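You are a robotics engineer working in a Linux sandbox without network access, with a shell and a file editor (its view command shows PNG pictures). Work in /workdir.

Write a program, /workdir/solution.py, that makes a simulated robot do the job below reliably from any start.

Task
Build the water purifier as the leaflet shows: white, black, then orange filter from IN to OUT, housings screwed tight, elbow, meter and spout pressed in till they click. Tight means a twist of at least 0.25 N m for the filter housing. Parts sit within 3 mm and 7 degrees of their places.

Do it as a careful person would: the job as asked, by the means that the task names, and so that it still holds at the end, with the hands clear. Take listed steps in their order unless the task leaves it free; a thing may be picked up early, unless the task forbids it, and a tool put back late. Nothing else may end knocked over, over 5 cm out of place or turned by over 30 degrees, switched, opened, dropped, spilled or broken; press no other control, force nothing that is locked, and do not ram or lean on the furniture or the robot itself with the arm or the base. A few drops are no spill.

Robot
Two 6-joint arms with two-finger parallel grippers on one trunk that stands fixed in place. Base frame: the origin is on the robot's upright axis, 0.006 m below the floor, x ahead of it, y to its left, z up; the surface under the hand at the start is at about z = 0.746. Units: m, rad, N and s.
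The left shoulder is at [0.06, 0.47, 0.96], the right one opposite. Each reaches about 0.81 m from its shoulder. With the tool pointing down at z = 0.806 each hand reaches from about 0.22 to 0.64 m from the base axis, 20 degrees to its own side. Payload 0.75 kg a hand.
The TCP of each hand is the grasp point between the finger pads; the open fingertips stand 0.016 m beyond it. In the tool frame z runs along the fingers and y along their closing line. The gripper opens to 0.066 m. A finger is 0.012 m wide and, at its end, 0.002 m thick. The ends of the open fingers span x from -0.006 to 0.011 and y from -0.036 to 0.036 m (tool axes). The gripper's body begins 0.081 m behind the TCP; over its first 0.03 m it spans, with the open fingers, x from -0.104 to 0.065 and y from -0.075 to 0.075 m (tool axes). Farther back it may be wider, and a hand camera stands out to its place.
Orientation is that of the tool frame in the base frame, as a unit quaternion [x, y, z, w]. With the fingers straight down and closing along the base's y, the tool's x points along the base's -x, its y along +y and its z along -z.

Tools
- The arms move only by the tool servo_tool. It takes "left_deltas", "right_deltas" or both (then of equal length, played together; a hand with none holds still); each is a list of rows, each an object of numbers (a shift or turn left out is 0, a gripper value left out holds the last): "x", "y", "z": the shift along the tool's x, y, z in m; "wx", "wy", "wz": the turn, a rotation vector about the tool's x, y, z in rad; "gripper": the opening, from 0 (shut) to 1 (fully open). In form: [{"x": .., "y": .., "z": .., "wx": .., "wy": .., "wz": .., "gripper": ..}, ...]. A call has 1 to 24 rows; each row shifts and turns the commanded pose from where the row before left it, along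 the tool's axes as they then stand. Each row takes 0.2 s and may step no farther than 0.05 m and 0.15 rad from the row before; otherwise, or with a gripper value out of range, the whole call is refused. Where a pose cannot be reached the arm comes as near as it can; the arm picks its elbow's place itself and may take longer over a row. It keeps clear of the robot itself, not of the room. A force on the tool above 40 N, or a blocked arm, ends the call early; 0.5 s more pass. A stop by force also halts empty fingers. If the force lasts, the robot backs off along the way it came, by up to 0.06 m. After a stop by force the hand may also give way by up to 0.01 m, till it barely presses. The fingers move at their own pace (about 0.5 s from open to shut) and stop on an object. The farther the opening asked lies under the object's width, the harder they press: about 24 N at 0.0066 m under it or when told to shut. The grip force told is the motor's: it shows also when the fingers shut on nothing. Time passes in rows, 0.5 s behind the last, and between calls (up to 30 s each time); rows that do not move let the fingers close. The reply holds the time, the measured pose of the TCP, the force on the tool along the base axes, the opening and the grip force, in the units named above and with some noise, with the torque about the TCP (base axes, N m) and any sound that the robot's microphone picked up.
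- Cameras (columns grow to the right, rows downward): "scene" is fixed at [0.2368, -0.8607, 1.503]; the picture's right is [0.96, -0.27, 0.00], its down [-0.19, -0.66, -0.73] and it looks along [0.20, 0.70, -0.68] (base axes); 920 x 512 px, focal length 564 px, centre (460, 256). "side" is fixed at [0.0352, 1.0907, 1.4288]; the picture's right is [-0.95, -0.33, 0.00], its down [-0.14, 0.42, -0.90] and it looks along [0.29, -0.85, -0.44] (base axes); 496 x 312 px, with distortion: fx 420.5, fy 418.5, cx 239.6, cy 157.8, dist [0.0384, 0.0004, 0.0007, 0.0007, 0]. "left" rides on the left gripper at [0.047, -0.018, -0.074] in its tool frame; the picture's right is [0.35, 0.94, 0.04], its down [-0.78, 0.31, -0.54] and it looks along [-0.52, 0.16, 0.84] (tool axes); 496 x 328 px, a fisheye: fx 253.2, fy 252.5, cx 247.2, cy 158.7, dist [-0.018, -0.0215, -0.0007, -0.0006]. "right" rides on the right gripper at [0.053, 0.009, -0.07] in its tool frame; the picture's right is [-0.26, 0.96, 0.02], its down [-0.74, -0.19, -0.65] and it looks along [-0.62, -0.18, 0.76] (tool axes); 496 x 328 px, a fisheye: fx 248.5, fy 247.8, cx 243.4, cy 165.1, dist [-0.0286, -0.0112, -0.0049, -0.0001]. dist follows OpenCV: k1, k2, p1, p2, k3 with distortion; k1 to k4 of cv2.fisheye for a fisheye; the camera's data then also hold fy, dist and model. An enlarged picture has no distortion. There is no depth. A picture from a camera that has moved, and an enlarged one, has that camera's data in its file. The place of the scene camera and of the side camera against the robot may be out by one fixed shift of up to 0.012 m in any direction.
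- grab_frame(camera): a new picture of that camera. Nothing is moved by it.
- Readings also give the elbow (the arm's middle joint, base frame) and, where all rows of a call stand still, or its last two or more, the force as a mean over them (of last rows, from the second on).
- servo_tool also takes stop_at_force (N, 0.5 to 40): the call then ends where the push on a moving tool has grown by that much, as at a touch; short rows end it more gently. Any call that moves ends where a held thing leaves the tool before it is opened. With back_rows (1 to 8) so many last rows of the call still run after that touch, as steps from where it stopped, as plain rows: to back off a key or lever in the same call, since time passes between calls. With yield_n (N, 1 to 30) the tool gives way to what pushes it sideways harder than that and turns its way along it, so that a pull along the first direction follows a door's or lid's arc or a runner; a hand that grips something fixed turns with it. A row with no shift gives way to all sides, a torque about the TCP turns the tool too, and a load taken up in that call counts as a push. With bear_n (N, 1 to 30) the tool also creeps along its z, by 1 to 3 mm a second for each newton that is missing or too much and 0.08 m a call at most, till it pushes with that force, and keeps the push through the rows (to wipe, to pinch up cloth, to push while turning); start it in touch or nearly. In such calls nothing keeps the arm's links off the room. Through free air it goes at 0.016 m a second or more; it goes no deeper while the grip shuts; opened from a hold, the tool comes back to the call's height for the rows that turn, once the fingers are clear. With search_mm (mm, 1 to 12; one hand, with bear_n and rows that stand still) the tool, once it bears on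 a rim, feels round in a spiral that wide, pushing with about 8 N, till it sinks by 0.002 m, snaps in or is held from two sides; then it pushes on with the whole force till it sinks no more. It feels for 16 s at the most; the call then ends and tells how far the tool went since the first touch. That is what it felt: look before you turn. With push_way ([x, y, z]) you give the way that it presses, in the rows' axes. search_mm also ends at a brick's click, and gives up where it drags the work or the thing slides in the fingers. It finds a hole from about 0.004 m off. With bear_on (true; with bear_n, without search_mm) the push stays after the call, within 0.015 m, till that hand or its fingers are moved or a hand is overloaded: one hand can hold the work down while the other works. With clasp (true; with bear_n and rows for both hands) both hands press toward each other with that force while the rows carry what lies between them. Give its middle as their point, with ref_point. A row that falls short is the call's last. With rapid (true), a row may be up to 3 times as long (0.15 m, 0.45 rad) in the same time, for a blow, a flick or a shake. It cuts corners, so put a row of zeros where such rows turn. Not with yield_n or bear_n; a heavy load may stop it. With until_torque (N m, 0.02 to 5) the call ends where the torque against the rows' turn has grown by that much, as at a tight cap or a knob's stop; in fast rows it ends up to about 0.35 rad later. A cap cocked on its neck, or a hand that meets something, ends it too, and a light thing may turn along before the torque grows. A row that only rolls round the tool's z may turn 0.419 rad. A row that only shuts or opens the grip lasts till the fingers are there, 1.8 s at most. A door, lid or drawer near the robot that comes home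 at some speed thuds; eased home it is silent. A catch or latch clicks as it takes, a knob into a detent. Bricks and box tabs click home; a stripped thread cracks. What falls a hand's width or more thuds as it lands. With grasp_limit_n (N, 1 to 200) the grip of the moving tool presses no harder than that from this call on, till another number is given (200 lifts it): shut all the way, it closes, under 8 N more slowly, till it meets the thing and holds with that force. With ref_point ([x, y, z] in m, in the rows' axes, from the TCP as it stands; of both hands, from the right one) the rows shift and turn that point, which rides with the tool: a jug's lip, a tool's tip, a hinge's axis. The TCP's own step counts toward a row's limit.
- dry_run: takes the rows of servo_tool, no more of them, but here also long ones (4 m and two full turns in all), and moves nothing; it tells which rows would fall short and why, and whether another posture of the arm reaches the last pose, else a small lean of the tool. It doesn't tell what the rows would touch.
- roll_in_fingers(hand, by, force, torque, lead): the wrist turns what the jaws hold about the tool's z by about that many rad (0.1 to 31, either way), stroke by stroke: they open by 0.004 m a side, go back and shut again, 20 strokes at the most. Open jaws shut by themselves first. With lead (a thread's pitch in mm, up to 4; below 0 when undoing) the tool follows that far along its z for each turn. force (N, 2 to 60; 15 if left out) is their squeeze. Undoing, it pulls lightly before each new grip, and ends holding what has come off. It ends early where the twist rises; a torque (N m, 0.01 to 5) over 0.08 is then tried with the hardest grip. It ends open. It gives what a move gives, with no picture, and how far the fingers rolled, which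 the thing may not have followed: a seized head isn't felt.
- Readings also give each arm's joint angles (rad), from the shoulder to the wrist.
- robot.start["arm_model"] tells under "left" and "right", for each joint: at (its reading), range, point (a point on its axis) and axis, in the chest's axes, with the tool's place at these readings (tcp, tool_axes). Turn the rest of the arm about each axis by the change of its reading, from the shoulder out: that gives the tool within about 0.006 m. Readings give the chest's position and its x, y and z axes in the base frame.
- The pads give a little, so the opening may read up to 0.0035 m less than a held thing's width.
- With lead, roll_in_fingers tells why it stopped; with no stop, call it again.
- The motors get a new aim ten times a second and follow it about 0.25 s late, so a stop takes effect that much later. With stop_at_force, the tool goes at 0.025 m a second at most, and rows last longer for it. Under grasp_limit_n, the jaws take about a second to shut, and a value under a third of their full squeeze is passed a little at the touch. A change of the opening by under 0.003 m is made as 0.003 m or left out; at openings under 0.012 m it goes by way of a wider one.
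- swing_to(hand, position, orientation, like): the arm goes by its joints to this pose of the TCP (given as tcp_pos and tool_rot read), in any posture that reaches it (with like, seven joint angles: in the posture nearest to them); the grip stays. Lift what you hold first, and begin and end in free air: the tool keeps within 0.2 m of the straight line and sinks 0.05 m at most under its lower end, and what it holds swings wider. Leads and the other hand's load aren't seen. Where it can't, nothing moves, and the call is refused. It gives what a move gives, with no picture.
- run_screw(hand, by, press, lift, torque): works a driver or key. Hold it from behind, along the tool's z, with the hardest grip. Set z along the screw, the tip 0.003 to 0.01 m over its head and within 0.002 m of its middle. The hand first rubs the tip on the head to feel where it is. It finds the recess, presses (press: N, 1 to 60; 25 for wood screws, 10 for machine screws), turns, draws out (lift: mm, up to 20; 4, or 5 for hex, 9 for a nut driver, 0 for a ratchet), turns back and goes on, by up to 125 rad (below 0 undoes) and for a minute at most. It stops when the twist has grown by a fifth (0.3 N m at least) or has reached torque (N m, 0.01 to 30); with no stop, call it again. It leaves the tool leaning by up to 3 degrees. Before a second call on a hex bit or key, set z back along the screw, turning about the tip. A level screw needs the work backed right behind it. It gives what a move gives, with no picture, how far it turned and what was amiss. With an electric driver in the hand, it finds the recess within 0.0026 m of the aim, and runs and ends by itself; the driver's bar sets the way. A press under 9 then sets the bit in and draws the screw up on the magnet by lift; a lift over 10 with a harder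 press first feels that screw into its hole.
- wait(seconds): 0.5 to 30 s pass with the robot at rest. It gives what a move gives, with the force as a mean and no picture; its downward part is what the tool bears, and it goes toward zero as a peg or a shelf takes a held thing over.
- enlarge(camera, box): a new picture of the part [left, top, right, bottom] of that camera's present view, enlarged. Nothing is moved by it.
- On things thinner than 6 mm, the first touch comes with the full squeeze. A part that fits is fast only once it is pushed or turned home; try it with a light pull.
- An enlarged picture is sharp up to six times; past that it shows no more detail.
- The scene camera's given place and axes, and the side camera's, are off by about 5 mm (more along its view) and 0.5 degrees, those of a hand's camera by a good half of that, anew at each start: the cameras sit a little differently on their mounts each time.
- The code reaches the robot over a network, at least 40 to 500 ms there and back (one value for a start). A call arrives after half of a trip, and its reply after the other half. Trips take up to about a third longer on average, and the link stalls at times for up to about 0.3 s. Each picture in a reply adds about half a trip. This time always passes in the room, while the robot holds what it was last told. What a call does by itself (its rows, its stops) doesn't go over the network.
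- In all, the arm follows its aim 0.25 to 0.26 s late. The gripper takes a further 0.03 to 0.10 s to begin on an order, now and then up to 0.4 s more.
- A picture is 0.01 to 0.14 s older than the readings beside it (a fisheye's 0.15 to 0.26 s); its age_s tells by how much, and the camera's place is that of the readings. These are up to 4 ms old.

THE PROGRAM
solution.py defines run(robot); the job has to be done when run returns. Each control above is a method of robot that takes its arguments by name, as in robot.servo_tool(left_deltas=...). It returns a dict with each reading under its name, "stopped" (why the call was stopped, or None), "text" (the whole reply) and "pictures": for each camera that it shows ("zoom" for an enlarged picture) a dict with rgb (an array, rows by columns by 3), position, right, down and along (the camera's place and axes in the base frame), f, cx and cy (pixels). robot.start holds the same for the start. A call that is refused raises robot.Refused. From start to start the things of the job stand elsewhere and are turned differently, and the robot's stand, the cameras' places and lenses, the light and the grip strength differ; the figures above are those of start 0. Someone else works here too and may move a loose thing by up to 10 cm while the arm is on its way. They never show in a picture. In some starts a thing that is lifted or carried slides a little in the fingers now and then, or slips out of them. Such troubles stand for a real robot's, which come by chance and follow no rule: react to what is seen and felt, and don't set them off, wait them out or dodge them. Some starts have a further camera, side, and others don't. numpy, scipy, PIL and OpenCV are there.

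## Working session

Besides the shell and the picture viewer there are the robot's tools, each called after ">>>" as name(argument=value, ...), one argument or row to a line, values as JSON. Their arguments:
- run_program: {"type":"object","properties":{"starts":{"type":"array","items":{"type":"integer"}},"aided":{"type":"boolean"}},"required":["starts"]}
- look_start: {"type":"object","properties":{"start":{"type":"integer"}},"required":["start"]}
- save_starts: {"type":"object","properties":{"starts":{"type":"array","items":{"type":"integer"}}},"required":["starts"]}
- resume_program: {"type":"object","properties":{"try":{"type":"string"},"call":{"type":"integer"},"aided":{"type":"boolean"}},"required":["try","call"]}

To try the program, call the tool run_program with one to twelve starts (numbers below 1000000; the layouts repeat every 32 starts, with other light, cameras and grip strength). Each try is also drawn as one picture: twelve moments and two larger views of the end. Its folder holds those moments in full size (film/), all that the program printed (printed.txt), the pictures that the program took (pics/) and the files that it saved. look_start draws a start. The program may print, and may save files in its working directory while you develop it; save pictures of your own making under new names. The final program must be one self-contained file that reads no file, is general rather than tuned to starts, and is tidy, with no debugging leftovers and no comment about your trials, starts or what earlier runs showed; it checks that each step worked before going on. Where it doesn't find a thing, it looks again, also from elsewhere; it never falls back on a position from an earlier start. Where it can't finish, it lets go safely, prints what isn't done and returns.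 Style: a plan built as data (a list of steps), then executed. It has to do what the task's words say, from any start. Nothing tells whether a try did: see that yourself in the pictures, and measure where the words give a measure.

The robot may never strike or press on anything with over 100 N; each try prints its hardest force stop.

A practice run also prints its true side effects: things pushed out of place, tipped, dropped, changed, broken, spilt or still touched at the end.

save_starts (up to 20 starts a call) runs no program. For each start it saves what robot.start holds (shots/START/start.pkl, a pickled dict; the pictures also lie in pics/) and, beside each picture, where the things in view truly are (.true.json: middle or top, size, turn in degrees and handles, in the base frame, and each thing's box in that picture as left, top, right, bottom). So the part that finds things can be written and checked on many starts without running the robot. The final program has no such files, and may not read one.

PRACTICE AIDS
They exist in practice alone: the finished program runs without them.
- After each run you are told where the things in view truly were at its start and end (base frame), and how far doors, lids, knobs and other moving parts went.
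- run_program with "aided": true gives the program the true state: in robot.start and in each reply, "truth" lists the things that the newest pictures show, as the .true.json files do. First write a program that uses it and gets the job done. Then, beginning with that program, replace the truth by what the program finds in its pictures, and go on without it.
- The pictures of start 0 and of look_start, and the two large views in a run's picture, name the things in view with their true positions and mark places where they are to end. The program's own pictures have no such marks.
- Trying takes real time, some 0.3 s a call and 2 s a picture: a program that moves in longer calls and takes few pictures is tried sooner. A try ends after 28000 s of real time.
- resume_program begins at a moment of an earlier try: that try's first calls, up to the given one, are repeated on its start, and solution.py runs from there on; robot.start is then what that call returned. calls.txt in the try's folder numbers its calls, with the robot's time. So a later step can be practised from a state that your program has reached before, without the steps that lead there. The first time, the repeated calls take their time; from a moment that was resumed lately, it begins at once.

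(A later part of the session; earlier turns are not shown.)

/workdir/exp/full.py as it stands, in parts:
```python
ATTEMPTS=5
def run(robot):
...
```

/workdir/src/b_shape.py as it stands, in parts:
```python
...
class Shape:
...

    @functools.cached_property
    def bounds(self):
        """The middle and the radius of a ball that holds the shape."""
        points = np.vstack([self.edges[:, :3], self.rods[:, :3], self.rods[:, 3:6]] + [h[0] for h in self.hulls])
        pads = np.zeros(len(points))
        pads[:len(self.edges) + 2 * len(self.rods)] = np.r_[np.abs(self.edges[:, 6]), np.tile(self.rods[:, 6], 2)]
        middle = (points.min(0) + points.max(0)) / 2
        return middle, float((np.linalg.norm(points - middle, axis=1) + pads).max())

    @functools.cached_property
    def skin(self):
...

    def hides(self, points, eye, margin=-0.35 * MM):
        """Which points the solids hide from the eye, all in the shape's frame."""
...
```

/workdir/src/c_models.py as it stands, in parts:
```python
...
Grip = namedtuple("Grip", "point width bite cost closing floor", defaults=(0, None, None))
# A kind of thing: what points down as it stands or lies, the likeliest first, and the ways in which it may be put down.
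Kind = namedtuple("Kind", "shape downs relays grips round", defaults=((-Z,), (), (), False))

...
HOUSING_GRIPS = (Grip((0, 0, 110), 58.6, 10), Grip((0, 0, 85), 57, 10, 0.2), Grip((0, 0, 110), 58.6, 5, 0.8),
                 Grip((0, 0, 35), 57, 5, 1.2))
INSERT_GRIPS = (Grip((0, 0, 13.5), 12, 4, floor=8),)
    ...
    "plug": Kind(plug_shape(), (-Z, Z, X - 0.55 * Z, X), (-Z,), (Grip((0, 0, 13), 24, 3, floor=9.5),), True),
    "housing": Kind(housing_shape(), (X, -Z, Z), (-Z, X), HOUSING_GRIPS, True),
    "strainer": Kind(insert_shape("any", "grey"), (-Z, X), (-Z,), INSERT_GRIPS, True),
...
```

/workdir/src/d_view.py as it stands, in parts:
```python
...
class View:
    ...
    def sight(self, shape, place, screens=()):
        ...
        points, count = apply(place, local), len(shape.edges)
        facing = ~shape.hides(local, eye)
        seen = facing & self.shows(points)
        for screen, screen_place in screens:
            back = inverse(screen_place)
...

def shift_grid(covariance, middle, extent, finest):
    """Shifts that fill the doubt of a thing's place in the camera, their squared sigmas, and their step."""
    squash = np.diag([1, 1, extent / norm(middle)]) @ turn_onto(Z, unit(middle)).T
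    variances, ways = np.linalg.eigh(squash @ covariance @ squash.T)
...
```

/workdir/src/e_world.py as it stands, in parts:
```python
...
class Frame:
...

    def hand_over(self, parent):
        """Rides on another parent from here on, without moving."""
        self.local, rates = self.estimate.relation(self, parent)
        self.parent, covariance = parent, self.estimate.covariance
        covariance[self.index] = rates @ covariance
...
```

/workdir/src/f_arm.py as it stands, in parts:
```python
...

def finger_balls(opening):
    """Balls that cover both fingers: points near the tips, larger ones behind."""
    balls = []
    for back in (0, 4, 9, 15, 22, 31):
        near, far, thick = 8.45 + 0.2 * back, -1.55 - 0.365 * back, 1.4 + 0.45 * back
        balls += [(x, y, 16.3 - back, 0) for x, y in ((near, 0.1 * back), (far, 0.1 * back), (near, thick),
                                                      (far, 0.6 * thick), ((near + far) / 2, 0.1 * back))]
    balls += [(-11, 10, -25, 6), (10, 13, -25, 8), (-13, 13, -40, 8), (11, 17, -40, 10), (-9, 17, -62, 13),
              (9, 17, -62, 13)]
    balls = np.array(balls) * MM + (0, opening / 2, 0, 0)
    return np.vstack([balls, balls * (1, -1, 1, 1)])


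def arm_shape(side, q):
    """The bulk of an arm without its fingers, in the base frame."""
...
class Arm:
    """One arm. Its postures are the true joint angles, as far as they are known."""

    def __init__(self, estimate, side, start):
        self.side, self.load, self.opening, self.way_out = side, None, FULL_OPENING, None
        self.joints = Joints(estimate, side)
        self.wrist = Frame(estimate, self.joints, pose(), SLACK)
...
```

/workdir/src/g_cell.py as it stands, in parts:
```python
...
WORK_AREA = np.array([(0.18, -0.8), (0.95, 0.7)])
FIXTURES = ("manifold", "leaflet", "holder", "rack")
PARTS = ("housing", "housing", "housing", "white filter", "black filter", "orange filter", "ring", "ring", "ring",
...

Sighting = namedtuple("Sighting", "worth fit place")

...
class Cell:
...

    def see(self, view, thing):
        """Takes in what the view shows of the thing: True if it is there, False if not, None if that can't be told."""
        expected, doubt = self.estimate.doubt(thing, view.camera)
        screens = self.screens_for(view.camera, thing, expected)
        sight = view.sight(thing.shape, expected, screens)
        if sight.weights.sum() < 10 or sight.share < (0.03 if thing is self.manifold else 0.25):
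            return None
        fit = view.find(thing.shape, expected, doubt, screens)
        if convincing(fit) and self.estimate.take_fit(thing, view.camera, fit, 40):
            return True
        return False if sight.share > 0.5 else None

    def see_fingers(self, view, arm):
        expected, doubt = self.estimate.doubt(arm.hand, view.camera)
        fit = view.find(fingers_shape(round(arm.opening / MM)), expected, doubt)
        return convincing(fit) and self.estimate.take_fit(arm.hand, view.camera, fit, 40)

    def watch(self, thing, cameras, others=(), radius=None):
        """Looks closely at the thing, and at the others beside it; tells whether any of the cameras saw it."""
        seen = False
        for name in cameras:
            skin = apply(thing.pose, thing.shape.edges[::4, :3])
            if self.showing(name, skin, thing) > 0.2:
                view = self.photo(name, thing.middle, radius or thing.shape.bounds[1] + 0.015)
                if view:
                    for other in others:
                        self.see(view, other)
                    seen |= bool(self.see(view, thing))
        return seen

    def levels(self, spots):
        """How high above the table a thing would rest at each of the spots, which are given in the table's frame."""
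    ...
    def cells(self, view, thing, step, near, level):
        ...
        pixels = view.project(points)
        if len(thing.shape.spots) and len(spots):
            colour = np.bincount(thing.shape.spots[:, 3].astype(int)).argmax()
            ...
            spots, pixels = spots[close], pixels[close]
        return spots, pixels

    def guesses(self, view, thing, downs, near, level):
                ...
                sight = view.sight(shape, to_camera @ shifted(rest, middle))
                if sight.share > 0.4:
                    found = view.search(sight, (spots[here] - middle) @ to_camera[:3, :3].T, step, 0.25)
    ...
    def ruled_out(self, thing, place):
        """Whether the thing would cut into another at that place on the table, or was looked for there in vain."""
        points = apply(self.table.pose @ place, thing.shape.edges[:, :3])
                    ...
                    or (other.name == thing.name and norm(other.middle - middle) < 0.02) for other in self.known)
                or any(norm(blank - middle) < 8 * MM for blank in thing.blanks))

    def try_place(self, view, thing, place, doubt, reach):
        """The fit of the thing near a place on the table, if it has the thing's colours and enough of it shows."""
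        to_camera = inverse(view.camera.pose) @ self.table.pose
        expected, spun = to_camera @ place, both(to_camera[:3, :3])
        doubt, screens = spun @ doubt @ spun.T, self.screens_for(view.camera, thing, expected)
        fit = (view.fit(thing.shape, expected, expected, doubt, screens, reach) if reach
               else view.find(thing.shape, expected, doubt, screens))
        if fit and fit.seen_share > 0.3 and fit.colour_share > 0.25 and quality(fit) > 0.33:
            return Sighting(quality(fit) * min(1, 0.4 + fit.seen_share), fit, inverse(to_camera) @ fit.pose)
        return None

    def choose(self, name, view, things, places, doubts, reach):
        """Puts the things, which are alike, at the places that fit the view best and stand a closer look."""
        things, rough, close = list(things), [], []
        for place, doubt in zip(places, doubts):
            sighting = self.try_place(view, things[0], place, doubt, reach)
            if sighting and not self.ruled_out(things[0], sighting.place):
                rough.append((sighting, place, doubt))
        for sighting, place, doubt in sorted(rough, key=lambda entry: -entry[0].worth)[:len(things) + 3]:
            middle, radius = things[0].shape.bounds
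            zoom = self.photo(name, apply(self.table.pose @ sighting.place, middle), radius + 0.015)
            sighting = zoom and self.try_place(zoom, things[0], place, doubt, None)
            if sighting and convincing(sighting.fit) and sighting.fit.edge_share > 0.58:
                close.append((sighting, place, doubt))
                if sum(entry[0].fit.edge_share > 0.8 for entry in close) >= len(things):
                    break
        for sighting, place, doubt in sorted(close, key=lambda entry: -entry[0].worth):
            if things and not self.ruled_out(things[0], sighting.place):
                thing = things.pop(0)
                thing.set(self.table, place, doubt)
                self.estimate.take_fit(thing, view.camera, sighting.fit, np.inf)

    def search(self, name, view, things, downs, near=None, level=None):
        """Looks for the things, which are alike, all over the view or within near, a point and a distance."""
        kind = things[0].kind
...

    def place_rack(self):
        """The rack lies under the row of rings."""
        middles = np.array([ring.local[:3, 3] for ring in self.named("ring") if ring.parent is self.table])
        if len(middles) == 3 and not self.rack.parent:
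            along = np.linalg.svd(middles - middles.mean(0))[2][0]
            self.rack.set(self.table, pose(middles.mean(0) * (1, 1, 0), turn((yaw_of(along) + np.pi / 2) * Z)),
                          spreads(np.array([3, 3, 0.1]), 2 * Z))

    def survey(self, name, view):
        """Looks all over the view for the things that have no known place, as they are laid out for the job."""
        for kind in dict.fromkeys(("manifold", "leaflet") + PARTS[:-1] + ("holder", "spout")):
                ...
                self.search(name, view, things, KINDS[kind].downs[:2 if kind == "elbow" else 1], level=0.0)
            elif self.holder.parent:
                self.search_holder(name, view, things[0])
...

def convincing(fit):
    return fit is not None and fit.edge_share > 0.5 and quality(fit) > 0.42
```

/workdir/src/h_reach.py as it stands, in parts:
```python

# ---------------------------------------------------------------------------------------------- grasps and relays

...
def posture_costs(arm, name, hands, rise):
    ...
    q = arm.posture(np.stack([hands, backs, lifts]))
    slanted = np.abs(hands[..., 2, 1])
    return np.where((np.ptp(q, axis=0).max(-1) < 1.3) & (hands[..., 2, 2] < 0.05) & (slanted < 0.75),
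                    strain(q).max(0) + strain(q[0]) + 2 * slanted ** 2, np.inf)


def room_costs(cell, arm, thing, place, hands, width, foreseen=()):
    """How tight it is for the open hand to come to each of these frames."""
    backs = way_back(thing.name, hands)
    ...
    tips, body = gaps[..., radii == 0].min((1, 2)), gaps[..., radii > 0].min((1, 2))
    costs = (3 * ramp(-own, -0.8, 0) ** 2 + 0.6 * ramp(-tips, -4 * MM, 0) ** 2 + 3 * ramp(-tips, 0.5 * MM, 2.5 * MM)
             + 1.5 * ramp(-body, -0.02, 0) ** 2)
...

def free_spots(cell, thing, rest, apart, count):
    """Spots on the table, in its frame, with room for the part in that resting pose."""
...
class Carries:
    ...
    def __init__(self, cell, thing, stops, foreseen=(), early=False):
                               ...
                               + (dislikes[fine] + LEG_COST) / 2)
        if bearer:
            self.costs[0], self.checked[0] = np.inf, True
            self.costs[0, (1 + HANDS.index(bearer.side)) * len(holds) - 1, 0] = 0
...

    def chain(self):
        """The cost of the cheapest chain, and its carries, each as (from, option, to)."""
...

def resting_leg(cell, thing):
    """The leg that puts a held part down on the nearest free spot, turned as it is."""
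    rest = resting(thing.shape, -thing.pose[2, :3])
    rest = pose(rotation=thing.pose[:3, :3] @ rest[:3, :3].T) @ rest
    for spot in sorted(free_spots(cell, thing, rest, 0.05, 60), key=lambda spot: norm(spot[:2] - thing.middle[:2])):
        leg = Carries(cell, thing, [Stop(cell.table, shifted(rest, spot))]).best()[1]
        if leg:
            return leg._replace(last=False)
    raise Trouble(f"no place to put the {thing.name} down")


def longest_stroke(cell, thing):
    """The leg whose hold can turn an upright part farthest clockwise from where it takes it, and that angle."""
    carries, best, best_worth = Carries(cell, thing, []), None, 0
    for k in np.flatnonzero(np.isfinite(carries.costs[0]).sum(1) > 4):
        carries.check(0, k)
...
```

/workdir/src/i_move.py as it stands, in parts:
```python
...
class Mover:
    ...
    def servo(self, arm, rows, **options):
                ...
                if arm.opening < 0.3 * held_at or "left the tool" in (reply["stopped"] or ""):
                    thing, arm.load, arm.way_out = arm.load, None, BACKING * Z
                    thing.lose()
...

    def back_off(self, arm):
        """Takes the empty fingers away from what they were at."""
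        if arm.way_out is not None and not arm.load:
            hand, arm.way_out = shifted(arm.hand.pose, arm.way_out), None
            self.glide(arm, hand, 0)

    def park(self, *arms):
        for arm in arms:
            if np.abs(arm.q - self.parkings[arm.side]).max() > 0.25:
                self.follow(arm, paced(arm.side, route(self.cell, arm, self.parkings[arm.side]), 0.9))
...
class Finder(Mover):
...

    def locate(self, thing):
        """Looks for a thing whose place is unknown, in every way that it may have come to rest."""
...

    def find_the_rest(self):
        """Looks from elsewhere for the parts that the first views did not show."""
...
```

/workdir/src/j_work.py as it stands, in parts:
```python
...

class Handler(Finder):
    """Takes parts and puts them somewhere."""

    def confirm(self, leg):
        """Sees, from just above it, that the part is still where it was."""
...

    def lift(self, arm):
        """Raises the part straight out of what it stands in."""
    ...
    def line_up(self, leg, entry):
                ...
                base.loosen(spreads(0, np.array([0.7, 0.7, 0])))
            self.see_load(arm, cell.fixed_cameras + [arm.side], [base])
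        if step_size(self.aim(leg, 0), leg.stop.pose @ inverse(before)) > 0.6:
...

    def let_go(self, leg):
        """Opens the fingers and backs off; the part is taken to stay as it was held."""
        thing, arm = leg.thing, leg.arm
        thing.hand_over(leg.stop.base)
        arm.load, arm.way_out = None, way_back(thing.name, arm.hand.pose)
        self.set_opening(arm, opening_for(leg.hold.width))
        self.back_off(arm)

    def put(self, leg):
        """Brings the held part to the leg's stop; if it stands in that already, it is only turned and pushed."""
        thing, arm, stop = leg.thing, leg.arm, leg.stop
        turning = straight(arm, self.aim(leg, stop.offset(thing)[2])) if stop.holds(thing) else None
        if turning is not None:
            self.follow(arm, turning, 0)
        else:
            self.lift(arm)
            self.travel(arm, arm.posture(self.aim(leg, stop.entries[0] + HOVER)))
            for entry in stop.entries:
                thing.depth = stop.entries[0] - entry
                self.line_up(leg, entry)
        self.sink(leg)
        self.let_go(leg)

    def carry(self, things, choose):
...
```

```bash
cd /workdir
cat > /tmp/e.py <<'E'
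exec(open('/workdir/tools/ed.py').read())
sub('src/b_shape.py','''    def hides(self, points, eye''','''    @functools.cached_property
    def spot_normals(self):
        spots = self.spots[:, :3]
        return unit(np.stack([self.distance(spots + way) - self.distance(spots - way) for way in 1.5 * MM * np.eye(3)], 1))

    @functools.cached_property
    def chief_colour(self):
        return np.bincount(self.spots[:, 3].astype(int), minlength=1).argmax()

    def hides(self, points, eye''')
sub('src/d_view.py','''        facing = ~shape.hides(local, eye)
''','''        facing = ~shape.hides(local, eye)
        facing[count:] &= (shape.spot_normals * unit(eye - local[count:])).sum(1) > 0.2
''')
sub('src/c_models.py','''                 Grip((0, 0, 35), 57, 5, 1.2))''','''                 Grip((0, 0, 35), 57, 5, 1.2), Grip((0, 0, 9), 58.6, 6, 1.5))''')
sub('src/c_models.py','''# A kind of thing: what points down as it stands or lies, the likeliest first, and the ways in which it may be put down.
Kind = namedtuple("Kind", "shape downs relays grips round", defaults=((-Z,), (), (), False))''','''# A kind of thing: what points down as it stands or lies, the likeliest first; the ways in which it may be put down;
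# whether it is round; and the poses, in its own frame, in which it looks much the same.
Kind = namedtuple("Kind", "shape downs relays grips round twins", defaults=((-Z,), (), (), False, ()))''')
sub('src/c_models.py','''(-Z, X), HOUSING_GRIPS, True),''','''(-Z, X), HOUSING_GRIPS, True, (pose(0.123 * Z, turn(np.pi * X)),)),''')
between('src/f_arm.py','def finger_balls','def arm_shape','''def finger_balls(opening):
    """Balls that cover both fingers: mere points on the blades, larger ones behind."""
    balls = [(-9, 17, -60, 13), (9, 17, -60, 13)]
    for back in (0, 4, 9, 15, 22, 31, 40, 48, 56):
        near, far, thick = 8.45 + 0.2 * back, -1.55 - 0.365 * back, 1.4 + 0.45 * back
        balls += [(x, y, 16.3 - back, 0) for x, share in ((near, 1), ((near + far) / 2, 0.8), (far, 0.6))
                  for y in (0.1 * back, share * thick)]
    balls = np.array(balls) * MM + (0, opening / 2, 0, 0)
    return np.vstack([balls, balls * (1, -1, 1, 1)])


''')
sub('src/e_world.py','''        self.local, rates = self.estimate.relation(self, parent)
''','''        place, rates = self.estimate.relation(self, parent)
        self.local, rates = place @ offset, lever(place[:3, :3] @ offset[:3, 3]) @ rates
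''')
sub('src/e_world.py','''    def hand_over(self, parent):
        """Rides on another parent from here on, without moving."""''','''    def hand_over(self, parent, offset=pose()):
        """Rides on that parent from here on, moved only by the offset, which is given in its own axes."""''')
between('src/g_cell.py','    def see(self','    def see_fingers','''    def see(self, view, thing):
        """Takes in what the view shows of the thing: True if it is there, False if not, None if that can't be told."""
        expected, doubt = self.estimate.doubt(thing, view.camera)
        screens = self.screens_for(view.camera, thing, expected)
        sight = view.sight(thing.shape, expected, screens)
        if sight.weights.sum() < 10 or sight.share < (0.03 if thing is self.manifold else 0.15):
            return None
        twins = thing.kind.twins if thing.parent is self.table else ()
        fit, twin = view.find_any(thing.shape, expected, doubt, screens, twins)
        if convincing(fit):
            thing.hand_over(thing.parent, twin)
            if self.estimate.take_fit(thing, view.camera, fit, 40):
                return True
        return False if sight.share > 0.5 else None

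''')
between('src/g_cell.py','    def watch(self','    def levels','''    def watch(self, thing, cameras, others=(), radius=None):
        """Looks closely at the thing, and at the others beside it; gives the verdicts of the cameras that have one."""
        verdicts = []
        for name in cameras:
            if self.showing(name, apply(thing.pose, thing.shape.edges[::4, :3]), thing) > 0.15:
                view = self.photo(name, thing.middle, radius or thing.shape.bounds[1] + 0.015)
                if view:
                    for other in others:
                        self.see(view, other)
                    verdicts.append(self.see(view, thing))
        return [verdict for verdict in verdicts if verdict is not None]

''')
between('src/g_cell.py','        if len(thing.shape.spots) and len(spots):','        return spots, pixels','''        if thing.shape.chief_colour and len(spots):
            unlike = (view.layer(thing.shape.chief_colour, 2) < 0.45).astype(np.uint8)
            apart = cv2.distanceTransform(unlike, cv2.DIST_L2, 3)[tuple((pixels[:, ::-1] / 2).astype(int).T)]
            close = apart < thing.shape.bounds[1] * view.focal / points[:, 2] / 2
            spots, pixels = spots[close], pixels[close]
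''')
sub('src/g_cell.py','''                if sight.share > 0.4:''','''                if sight.share > 0.4 and shape.chief_colour in (0, *sight.spot_colours):''')
between('src/g_cell.py','    def try_place','    def search(self','''    def try_place(self, view, thing, place, doubt, reach):
        """The fit of the thing near a place on the table, if it has the thing's colours and enough of it shows."""
        to_camera = inverse(view.camera.pose) @ self.table.pose
        expected, spun = to_camera @ place, both(to_camera[:3, :3])
        doubt, screens = spun @ doubt @ spun.T, self.screens_for(view.camera, thing, expected)
        fit, twin = ((view.fit(thing.shape, expected, expected, doubt, screens, reach), pose()) if reach
                     else view.find_any(thing.shape, expected, doubt, screens, thing.kind.twins))
        if fit and fit.seen_share > 0.3 and fit.colour_share > 0.25 and quality(fit) > 0.33:
            return Sighting(quality(fit) * min(1, 0.4 + fit.seen_share), fit, inverse(to_camera) @ fit.pose, twin)
        return None

    def choose(self, name, view, things, places, doubts, reach):
        """Puts the things, which are alike, at the places that fit the view best and stand a closer look."""
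        things, rough, close = list(things), [], []
        for place, doubt in zip(places, doubts):
            sighting = self.try_place(view, things[0], place, doubt, reach)
            if sighting and not self.ruled_out(things[0], sighting.place):
                rough.append((sighting, place, doubt))
        for sighting, place, doubt in sorted(rough, key=lambda entry: -entry[0].worth)[:len(things) + 3]:
            middle, radius = things[0].shape.bounds
            zoom = self.photo(name, apply(self.table.pose @ sighting.place, middle), radius + 0.015)
            sighting = zoom and self.try_place(zoom, things[0], place, doubt, None)
            if sighting and convincing(sighting.fit) and sighting.fit.edge_share > 0.58:
                close.append((sighting, place, doubt))
                if sum(entry[0].fit.edge_share > 0.8 for entry in close) >= len(things):
                    break
        for sighting, place, doubt in sorted(close, key=lambda entry: -entry[0].worth):
            if things and not self.ruled_out(things[0], sighting.place):
                thing = things.pop(0)
                thing.set(self.table, place, doubt + ANYWHERE)
                thing.hand_over(self.table, sighting.twin)
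                self.estimate.take_fit(thing, view.camera, sighting.fit, np.inf)

''')
sub('src/g_cell.py','''"worth fit place")''','''"worth fit place twin")''')
sub('src/g_cell.py','''FIXTURES = (''','''ANYWHERE = spreads(np.array([100, 100, 0]), 0)
FIXTURES = (''')
sub('src/d_view.py','''

def shift_grid''','''
    def find_any(self, shape, expected, doubt, screens, twins):
        """The best fit of the shape at the expected place or at a twin of that, and the offset of its place."""
        best = self.find(shape, expected, doubt, screens), pose()
        for twin in twins:
            arm = lever(expected[:3, :3] @ twin[:3, 3])
            fit = self.find(shape, expected @ twin, arm @ doubt @ arm.T, screens)
            if fit and not (best[0] and quality(best[0]) > quality(fit) - 0.02):
                best = fit, twin
        return best


def shift_grid''')
between('src/g_cell.py','    def place_rack','    def survey','''    def place_rack(self):
        """The rack lies under the row of rings."""
        rings = [ring.local[:3, 3] for ring in self.named("ring") if ring.parent is self.table]
        if len(rings) == 3 and not self.rack.parent:
            middle = np.mean(rings, axis=0)
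            place = pose(middle * (1, 1, 0), turn((yaw_of(np.linalg.svd(rings - middle)[2][0]) + np.pi / 2) * Z))
            self.rack.set(self.manifold, inverse(self.manifold.local) @ place, spreads(np.array([3, 3, 0]), 2 * Z))
            self.rack.hand_over(self.table)

''')
# planner: the hold that exists needs no room against its own part
sub('src/h_reach.py','''def room_costs(cell, arm, thing, place, hands, width, foreseen=()):
    """How tight it is for the open hand to come to each of these frames."""''','''def room_costs(cell, arm, thing, place, hands, width, foreseen):
    """How tight it is for the open hand to come to each of these frames: by the part itself, and by all else."""''')
between('src/h_reach.py','    costs = (3 * ramp(-own','def free_spots','''    costs = 0.6 * ramp(-tips, -4 * MM, 0) ** 2 + 3 * ramp(-tips, 0.5 * MM, 2.5 * MM) + 1.5 * ramp(-body, -0.02, 0) ** 2
    return (np.where(own > 0.3, 3 * ramp(-own, -0.8, 0) ** 2, np.inf),
            np.where((tips > -2.5 * MM) & (body > 2 * MM), costs, np.inf))


''')
between('src/h_reach.py','        if bearer:\n','    def chain','''        self.held = (1 + HANDS.index(bearer.side)) * len(holds) - 1 if bearer else None
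        if bearer:
            self.costs[0], self.checked[0] = np.inf, True
            self.costs[0, self.held, 0] = 0
        self.least = self.costs.min(2)

    def check(self, i, k):
        (arm, hold), place, fine = self.options[k], self.stops[i].pose, np.isfinite(self.costs[i, k])
        own, others = room_costs(self.cell, arm, self.thing, place, place @ self.azimuths[fine] @ hold.frame, hold.width,
                                 () if self.early and i == 0 else self.foreseen)
        self.costs[i, k, fine] += others if k == self.held else others + own
        self.least[i, k], self.checked[i, k] = self.costs[i, k].min(), True

''')
E
python3 /tmp/e.py
```

```text
(no output)
```

```bash
cd /workdir && cat > /tmp/e.py <<'E'
exec(open('/workdir/tools/ed.py').read())
sub('src/f_arm.py','''        self.side, self.load, self.opening, self.way_out = side, None, FULL_OPENING, None
''','''        self.side, self.load, self.opening = side, None, FULL_OPENING
        self.way_out, self.shunned, self.tries_with_load = None, [], 0
''')
sub('src/f_arm.py','''    """One arm. Its postures are the true joint angles, as far as they are known."""''','''    """One arm. Its postures are the true joint angles, as far as they are known. Its way out is the opening and the
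    shift that free its fingers; it shuns the frames of the hand at which something went wrong."""''')
between('src/i_move.py','    def back_off','    def park(','''    def back_off(self, arm):
        """Opens the fingers, unless they carry something, and takes them away from what they were at."""
        if arm.way_out and not arm.load:
            (opening, shift), arm.way_out = arm.way_out, None
            if arm.opening < opening - 3 * MM:
                self.set_opening(arm, opening)
            self.glide(arm, shifted(arm.hand.pose, shift), 0)

''')
sub('src/i_move.py','arm.load, None, BACKING * Z','arm.load, None, (0, BACKING * Z)')
between('src/i_move.py','    def locate','    def find_the_rest','''    def see_at(self, thing, base, local):
        """Tells whether the thing is seen near that pose on the base; if not, it counts as lost."""
        cell = self.cell
        thing.set(base, local, rest_doubt(thing.kind, local, 3, 4) if base is cell.table else SEAT_DOUBT)
        near = [side for side in HANDS if norm(cell.cameras[side].pose[:3, 3] - thing.middle) < 0.45]
        if base is cell.table:
            seen = any(cell.watch(thing, near)) or any(cell.watch(thing, cell.fixed_cameras))
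        else:
            seen = any(cell.watch(thing, near + cell.fixed_cameras, [base], max(0.05, thing.shape.bounds[1] + 0.02)))
        if not seen:
            thing.lose()
        return seen

    def locate(self, thing, guess=None):
        """Looks for a lost thing: at the guess, a base and a pose on it, and in every way that it may have come to rest."""
        cell = self.cell
        for name, view, near in self.views(thing.last_seen):
            if guess:
                self.see_at(thing, *guess)
            if not thing.parent and thing.name in FITTINGS:
                cell.search_sockets(name, view, thing)
            if not thing.parent:
                cell.search(name, view, [thing], thing.kind.downs, near)
            if thing.parent:
                return True
        thing.blanks.clear()
        return False

''')
sub('src/g_cell.py','''FIXTURES = (''','''SEAT_DOUBT = spreads(np.array([1, 1, 3]), np.array([2, 2, 4]))
INSERTS, FITTINGS = ("strainer", "restrictor"), ("elbow", "meter", "spout")
FIXTURES = (''')
sub('src/g_cell.py','''or any(norm(blank - middle) < 8 * MM for blank in thing.blanks))''','''or sum(norm(blank - middle) < 8 * MM for blank in thing.blanks) > 1)''')
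sub('src/g_cell.py','''or was looked for there in vain.''','''or was twice sought there in vain.''')
between('src/g_cell.py','            elif self.holder.parent:','def convincing','''            else:
                self.search_sockets(name, view, things[0])

    def search_sockets(self, name, view, fitting):
        """Looks for a fitting in the holder and in the ports, but for the ways in which it would be seen edge-on."""
        to_camera, nowhere = inverse(view.camera.pose) @ self.table.pose, np.zeros((1, 3))
        feet = [apply(self.manifold.local, np.array(top) * MM - SOCKET_DEPTH * Z) for top in PORTS.values()]
        if self.holder.parent:
            feet += [apply(self.holder.local, np.array([0, y, SOCKET_FLOOR]) * MM) for y in HOLDER_SOCKETS]
        places = [pose(foot, turn(yaw * DEG * Z)) for foot in feet for yaw in range(0, 360, 10)]
        places = [place for place in places if abs(unit(inverse(to_camera @ place)[:3, 3])[1]) > 0.4]
        screens = self.screens(view.camera)
        sights = [view.sight(fitting.shape, to_camera @ place, screens) for place in places]
        scores = [view.search(sight, nowhere, 4 * MM)[0] * (sight.share > 0.3) for sight in sights]
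        places = [places[i] for i in np.argsort(scores)[::-1][:8]]
        doubt = spreads(np.array([1.5, 1.5, 1]), np.array([2, 2, 8]))
        self.choose(name, view, [fitting], places, [doubt] * len(places), 4 * MM)


''')
# planner: shun hand frames that failed
sub('src/h_reach.py','''    slanted = np.abs(hands[..., 2, 1])
''','''    slanted = np.abs(hands[..., 2, 1])
    mishaps = sum((step_size(hands, shunned) < 3) * (np.linalg.norm((hands - shunned)[..., 3], axis=-1) < 0.015)
                  for shunned in arm.shunned)
''')
sub('src/h_reach.py','''+ 2 * slanted ** 2, np.inf)''','''+ 2 * slanted ** 2 + 0.7 * mishaps, np.inf)''')
between('src/h_reach.py','def resting_leg','def longest_stroke','''def resting_leg(cell, thing):
    """The leg, if any, that puts a held part down on the nearest free spot, with the least turn that lets it rest."""
    down = -thing.pose[2, :3]
    spun = turn(yaw_of(down) * Z) if thing.kind.round else np.eye(3)
    for way in sorted((spun @ way for way in thing.kind.downs), key=lambda way: angle_between(way, down)):
        rest = resting(thing.shape, way)
        rest = pose(rotation=thing.pose[:3, :3] @ turn_onto(unit(way), down) @ rest[:3, :3].T) @ rest
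        for spot in sorted(free_spots(cell, thing, rest, 0.05, 60), key=lambda spot: norm((spot - thing.middle)[:2])):
            leg = Carries(cell, thing, [Stop(cell.table, shifted(rest, spot))]).best()[1]
            if leg:
                return leg._replace(last=False)
    return None


''')
f='src/j_work.py'
between(f,'    def confirm','    def lift','''    def miss(self, thing, words):
        thing.blanks.append(thing.middle)
        thing.lose()
        raise Trouble(words)

    def confirm(self, leg):
        """Sees, from just above it, that the part is still where it was."""
        cell, thing = self.cell, leg.thing
        before = thing.pose @ leg.hold.frame
        thing.loosen_about(thing.shape.bounds[0], rest_doubt(thing.kind, thing.local, 3, 4))
        if not (any(cell.watch(thing, [leg.arm.side])) or any(cell.watch(thing, cell.fixed_cameras))):
            self.miss(thing, f"the {thing.name} is not where it was")
        if norm((thing.pose @ leg.hold.frame - before)[:3, 3]) > 8 * MM:
            raise Trouble(f"the {thing.name} needs another hold")

    def close_on(self, leg):
        """Shuts the fingers, and checks by their opening that the part is between them."""
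        self.set_opening(leg.arm, 0)
        if not max(leg.hold.width - 4 * MM, 2 * MM) < leg.arm.opening < leg.hold.width + 3 * MM:
            self.miss(leg.thing, f"the fingers missed the {leg.thing.name}")

    def approach(self, leg):
        """Brings the open fingers round the part."""
        thing, arm, opening = leg.thing, leg.arm, opening_for(leg.hold.width)
        way = way_back(thing.name, thing.pose @ leg.hold.frame)
        arm.shunned.append(thing.pose @ leg.hold.frame)
        self.set_opening(arm, opening)
        self.travel(arm, arm.posture(shifted(thing.pose @ leg.hold.frame, way)))
        self.confirm(leg)
        arm.way_out = opening, way
        for back in [back for back in (0.1, 0.028, 0.012, 0.004, 0) if back < norm(way)]:
            self.glide(arm, shifted(thing.pose @ leg.hold.frame, back * unit(way)))
            if back == 0.028:
                self.confirm(leg)
        arm.shunned.pop()

    def take(self, leg):
        thing, arm = leg.thing, leg.arm
        self.approach(leg)
        arm.shunned.append(arm.hand.pose)
        self.close_on(leg)
        thing.hand_over(arm.hand)
        thing.local = shifted(thing.local, -apply(thing.local, leg.hold.frame[:3, 3])[1] * Y)
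        arm.load, arm.tries_with_load = thing, 0
        if not leg.stop.holds(thing):
            self.lift(arm)
        arm.shunned.pop()

    def see_load(self, arm, cameras, others=()):
        """Sees how the part sits in the fingers, where it may have slid."""
        thing = arm.load
        radius = max(0.06, thing.shape.bounds[1] + 0.02) if others else None
        for doubt in SLIDES:
            thing.loosen_about(inverse(thing.local)[:3, 3], doubt)
            verdicts = self.cell.watch(thing, cameras, others, radius)
            if any(verdicts) or not verdicts:
                return
        thing.set(arm.hand, thing.local, SLIDES[0])

''')
sub(f,'''class Handler(Finder):''','''# How far a part may have slid in the fingers: as a rule, and if it is not seen within that.
SLIDES = [spreads(np.array([shift, 0.3, shift]), np.array([1, angle, 1])) for shift, angle in ((1, 2), (5, 10), (15, 15))]


class Handler(Finder):''')
sub(f,'''self.see_load(arm, cell.fixed_cameras + [arm.side], [base])''','''self.see_load(arm, [arm.side] + cell.fixed_cameras, [base])''')
between(f,'    def let_go','# -------','''    def let_go(self, leg):
        """Opens the fingers and backs off; the part is taken to stay as it was held."""
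        thing, arm = leg.thing, leg.arm
        thing.hand_over(leg.stop.base)
        arm.load, arm.way_out = None, (opening_for(leg.hold.width), way_back(thing.name, arm.hand.pose))
        self.back_off(arm)

    def put(self, leg):
        """Brings the held part to the leg's stop; if it stands in that already, it is only turned and pushed."""
        thing, arm, stop = leg.thing, leg.arm, leg.stop
        arm.shunned.append(self.aim(leg, 0))
        turning = straight(arm, self.aim(leg, stop.offset(thing)[2])) if stop.holds(thing) else None
        if turning is not None:
            self.follow(arm, turning, 0)
        else:
            self.lift(arm)
            self.travel(arm, arm.posture(self.aim(leg, stop.entries[0] + HOVER)))
            for entry in stop.entries:
                thing.depth = stop.entries[0] - entry
                self.line_up(leg, entry)
        self.sink(leg)
        arm.shunned.pop()
        self.let_go(leg)

    def see_left(self, leg):
        """Sees whether the part stayed where it was let go."""
        self.see_at(leg.thing, leg.stop.base, leg.stop.local)

    def put_down(self, arm):
        """Gets rid of the held part: on a free spot if that can be, else on whatever it comes to rest on below."""
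        thing, arm.tries_with_load = arm.load, max(arm.tries_with_load, MOST_TRIES_WITH_LOAD) + 1
        leg = arm.tries_with_load <= MOST_TRIES_WITH_LOAD + 1 and resting_leg(self.cell, thing)
        if leg:
            self.put(leg)
            return self.see_left(leg)
        for _ in range(60):
            before = arm.hand.pose
            if self.glide(arm, shifted(before, -7 * MM * Z), 0)["stopped"] or (before - arm.hand.pose)[2, 3] < 2 * MM:
                break
        thing.lose()
        arm.load, arm.way_out = None, (opening_for(arm.opening + MM), way_back(thing.name, arm.hand.pose))
        return self.back_off(arm)

    def carry(self, things, choose):
        """Does the leg that choose gives for the parts, and gives it back.

        Where the leg ends is chosen anew once it is seen how the part really sits in the fingers."""
        arm = next(filter(None, map(self.cell.arm_with, things)), None)
        if not arm:
            leg = choose(things)
            if not leg:
                raise Trouble(f"no hand can bring the {things[0].name} to its place")
            self.take(leg)
            arm = leg.arm
        leg = arm.tries_with_load < MOST_TRIES_WITH_LOAD and choose([arm.load])
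        if not leg:
            self.put_down(arm)
            raise Trouble(f"the {things[0].name} needs another hold")
        arm.tries_with_load += 1
        self.put(leg)
        return leg

    def free_hands(self):
        for arm in self.cell.arms.values():
            self.back_off(arm)

    def withdraw(self):
        """Puts down what is still held, and takes both hands away."""
        for arm in self.cell.arms.values():
            if arm.load:
                self.put_down(arm)
        self.park_both()


''')
sub(f,'''

class Handler(Finder):''','''MOST_TRIES_WITH_LOAD = 3


class Handler(Finder):''')
sub(f,'''class Seat(namedtuple''','''SCREW_PUSH = 4
SEATED_TORQUE, TIGHT_READING = 0.35, 0.5
MOST_TURN, STROKE_RESERVE = 2000 * DEG, 15 * DEG


class Seat(namedtuple''')
between(f,'    def find_again','    def bring','''    def find_again(self, thing, seat):
        """Looks for a lost part, first in the seat if it was last seen over that; an insert is hidden there."""
        goal = seat.stop(self.cell)
        over = thing.last_seen is not None and norm((thing.last_seen - goal.pose[:3, 3])[:2]) < thing.shape.bounds[1]
        guess = (goal.base, seat.home) if over and seat.part not in INSERTS else None
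        if not self.locate(thing, guess):
            if not (over and seat.part in INSERTS):
                raise Trouble(f"the {thing.name} was not found")
            thing.set(goal.base, seat.home, SEAT_DOUBT)
        if thing.parent is goal.base:
            thing.depth = max(goal.entries[0], SOCKET_DEPTH)

''')
sub(f,'goal.base, seat.home, SEAT_DOUBT)):','goal.base, seat.home)):')
between(f,'    def swivel','','''    def swivel(self, leg, start, end, push=None, **options):
        """Turns the hand clockwise about the axis of the part, from one angle past the leg's hold to another."""
        place, angles = leg.thing.pose, np.linspace(start, end, 2 + int(abs(end - start) / (7.5 * DEG)))[1:]
        hands = place @ frames(np.zeros(3), spin(2, -angles)) @ leg.hold.frame
        if push is not None:
            hands[:, 2, 3] = leg.arm.hand.pose[2, 3]
        reply = self.follow(leg.arm, leg.arm.posture(hands), push, **options)
        lag = yaw_of((inverse(place) @ leg.arm.hand.pose @ inverse(hands[-1]) @ place)[:3, 0])
        return reply, end - lag

    def tighten(self, leg, angle):
        """Goes on in small steps from where the twist began to grow; tells whether the housing then is tight."""
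        for start in angle + np.arange(3) * 6 * DEG:
            reply, _ = self.swivel(leg, start, start + 6 * DEG, SCREW_PUSH)
            if reply[f"{leg.arm.side}_wrist_torque"][2] > TIGHT_READING:
                return True
        return False

    def screw_down(self, leg, stroke):
        """Turns the housing, stroke by stroke, till it is tight."""
        for _ in range(int(MOST_TURN / stroke)):
            self.close_on(leg)
            reply, angle = self.swivel(leg, 0, stroke, SCREW_PUSH, until_torque=SEATED_TORQUE)
            if "torque" in (reply["stopped"] or "") and self.tighten(leg, angle):
                return
            self.set_opening(leg.arm, FULL_OPENING)
            self.swivel(leg, angle, 0)
        raise Trouble("the housing did not get tight")

    def screw_on(self, seat):
        cell = self.cell
        thing = self.bring(seat, lambda housing: seat.has(housing, 9 * MM))
        thing.set(cell.manifold, shifted(seat.home, 3 * MM * Z), spreads(np.array([0.5, 0.5, 3]), 0.3))
        leg, span = longest_stroke(cell, thing)
        self.approach(leg)
        leg.arm.shunned.append(leg.arm.hand.pose)
        thing.local = shifted(thing.local, (seat.home[2, 3] + 3 * MM - thing.local[2, 3]) * Z)
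        self.screw_down(leg, span - STROKE_RESERVE)
        self.back_off(leg.arm)
        thing.fitted = self.see_at(thing, cell.manifold, seat.home) and seat.has(thing)
        if not thing.fitted:
            raise Trouble("the housing is not down on its ring")
''')
sub('src/k_run.py','ATTEMPTS = 8','ATTEMPTS = 12')
between('tools/dev.py',"@patch(Handler,'see_at')",'def run_steps','''@patch(Finder,'see_at')
def _(old,w,t,*a):
    r=old(w,t,*a); dlog('SEEN',t.name,r,rel(w.cell,t) if t.parent else None); return r
@patch(Builder,'swivel')
def _(old,w,leg,a,b,push=None,**k):
    r,got=old(w,leg,a,b,push,**k)
    if push is not None: dlog('TURN %.0f>%.0f got %.1f'%(a/DEG,b/DEG,got/DEG),leg.arm.side,'tilt %.0f'%tilt_of(leg.arm.hand.pose),'T',r[leg.arm.side+'_wrist_torque'])
    return r,got
@patch(Finder,'locate')
def _(old,w,t,*a):
    r=old(w,t,*a); dlog('LOCATED',t.name,r,t.last_seen/MM if t.last_seen is not None else None,*([t.middle/MM,t.pose[:3,2]] if r else [])); return r
''')
E
python3 /tmp/e.py && sed -i 's/ATTEMPTS=5/ATTEMPTS=7/' exp/full.py && tools/build.sh exp/full.py && sed -n 1,14p src/j_work.py && sed -i 's/    c.mark_ground(); return w,c/    for a in c.arms.values(): a.shunned=[]\n    c.mark_ground(); return w,c/' /tmp/t.py && cp /tmp/t.py tools/plan_test_old.py && python3 /tmp/t.py 1 3 13
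```

```text
2546 solution.py


# ---------------------------------------------------------------------------------------------------- handling

# How far a part may have slid in the fingers: as a rule, and if it is not seen within that.
SLIDES = [spreads(np.array([shift, 0.3, shift]), np.array([1, angle, 1])) for shift, angle in ((1, 2), (5, 10), (15, 15))]
MOST_TRIES_WITH_LOAD = 3


class Handler(Finder):
    """Takes parts and puts them somewhere."""

    def miss(self, thing, words):
        thing.blanks.append(thing.middle)Traceback (most recent call last):
  File "/tmp/t.py", line 1, in <module>
    exec(open('/workdir/tools/off.py').read())
    ~~~~^^^^^^^^^^^^^^^^^^^^^^^^^^^^^^^^^^^^^^
  File "<string>", line 3, in <module>
  File "<string>", line 3, in <module>
  File "/workdir/src/e_world.py", line 133, in <module>
    class Frame:
    ...<40 lines>...
            covariance[:, self.index] = covariance @ rates.T
  File "/workdir/src/e_world.py", line 168, in Frame
    def hand_over(self, parent, offset=pose()):
                                       ~~~~^^
TypeError: 'property' object is not callable
```

```bash
cd /workdir && sed -i 's/def hand_over(self, parent, offset=pose())/def hand_over(self, parent, offset=np.eye(4))/' src/e_world.py && tools/build.sh exp/full.py && python3 /tmp/t.py 1 3 13
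```

```text
2546 solution.py
1 6s plu 6.7(l50>50m|r29>30) hou inf spo 5.1(l23>20 z30p45@150|r30>29 z47) elb 4.3(l33>60p125@180|l10>10)
3 6s hou 4.5(l10>90|r10>10) str inf spo 2.7(r30>30 z47) elb 5.2(l3>89p125@150|l19>19)
13 8s plu 4.6(l39>40m|r19>19) hou 7.6(l50>40m|r10>9) spo 2.9(r39>39 z46) elb 4.3(l41>49p125@-90|l0>0)
```

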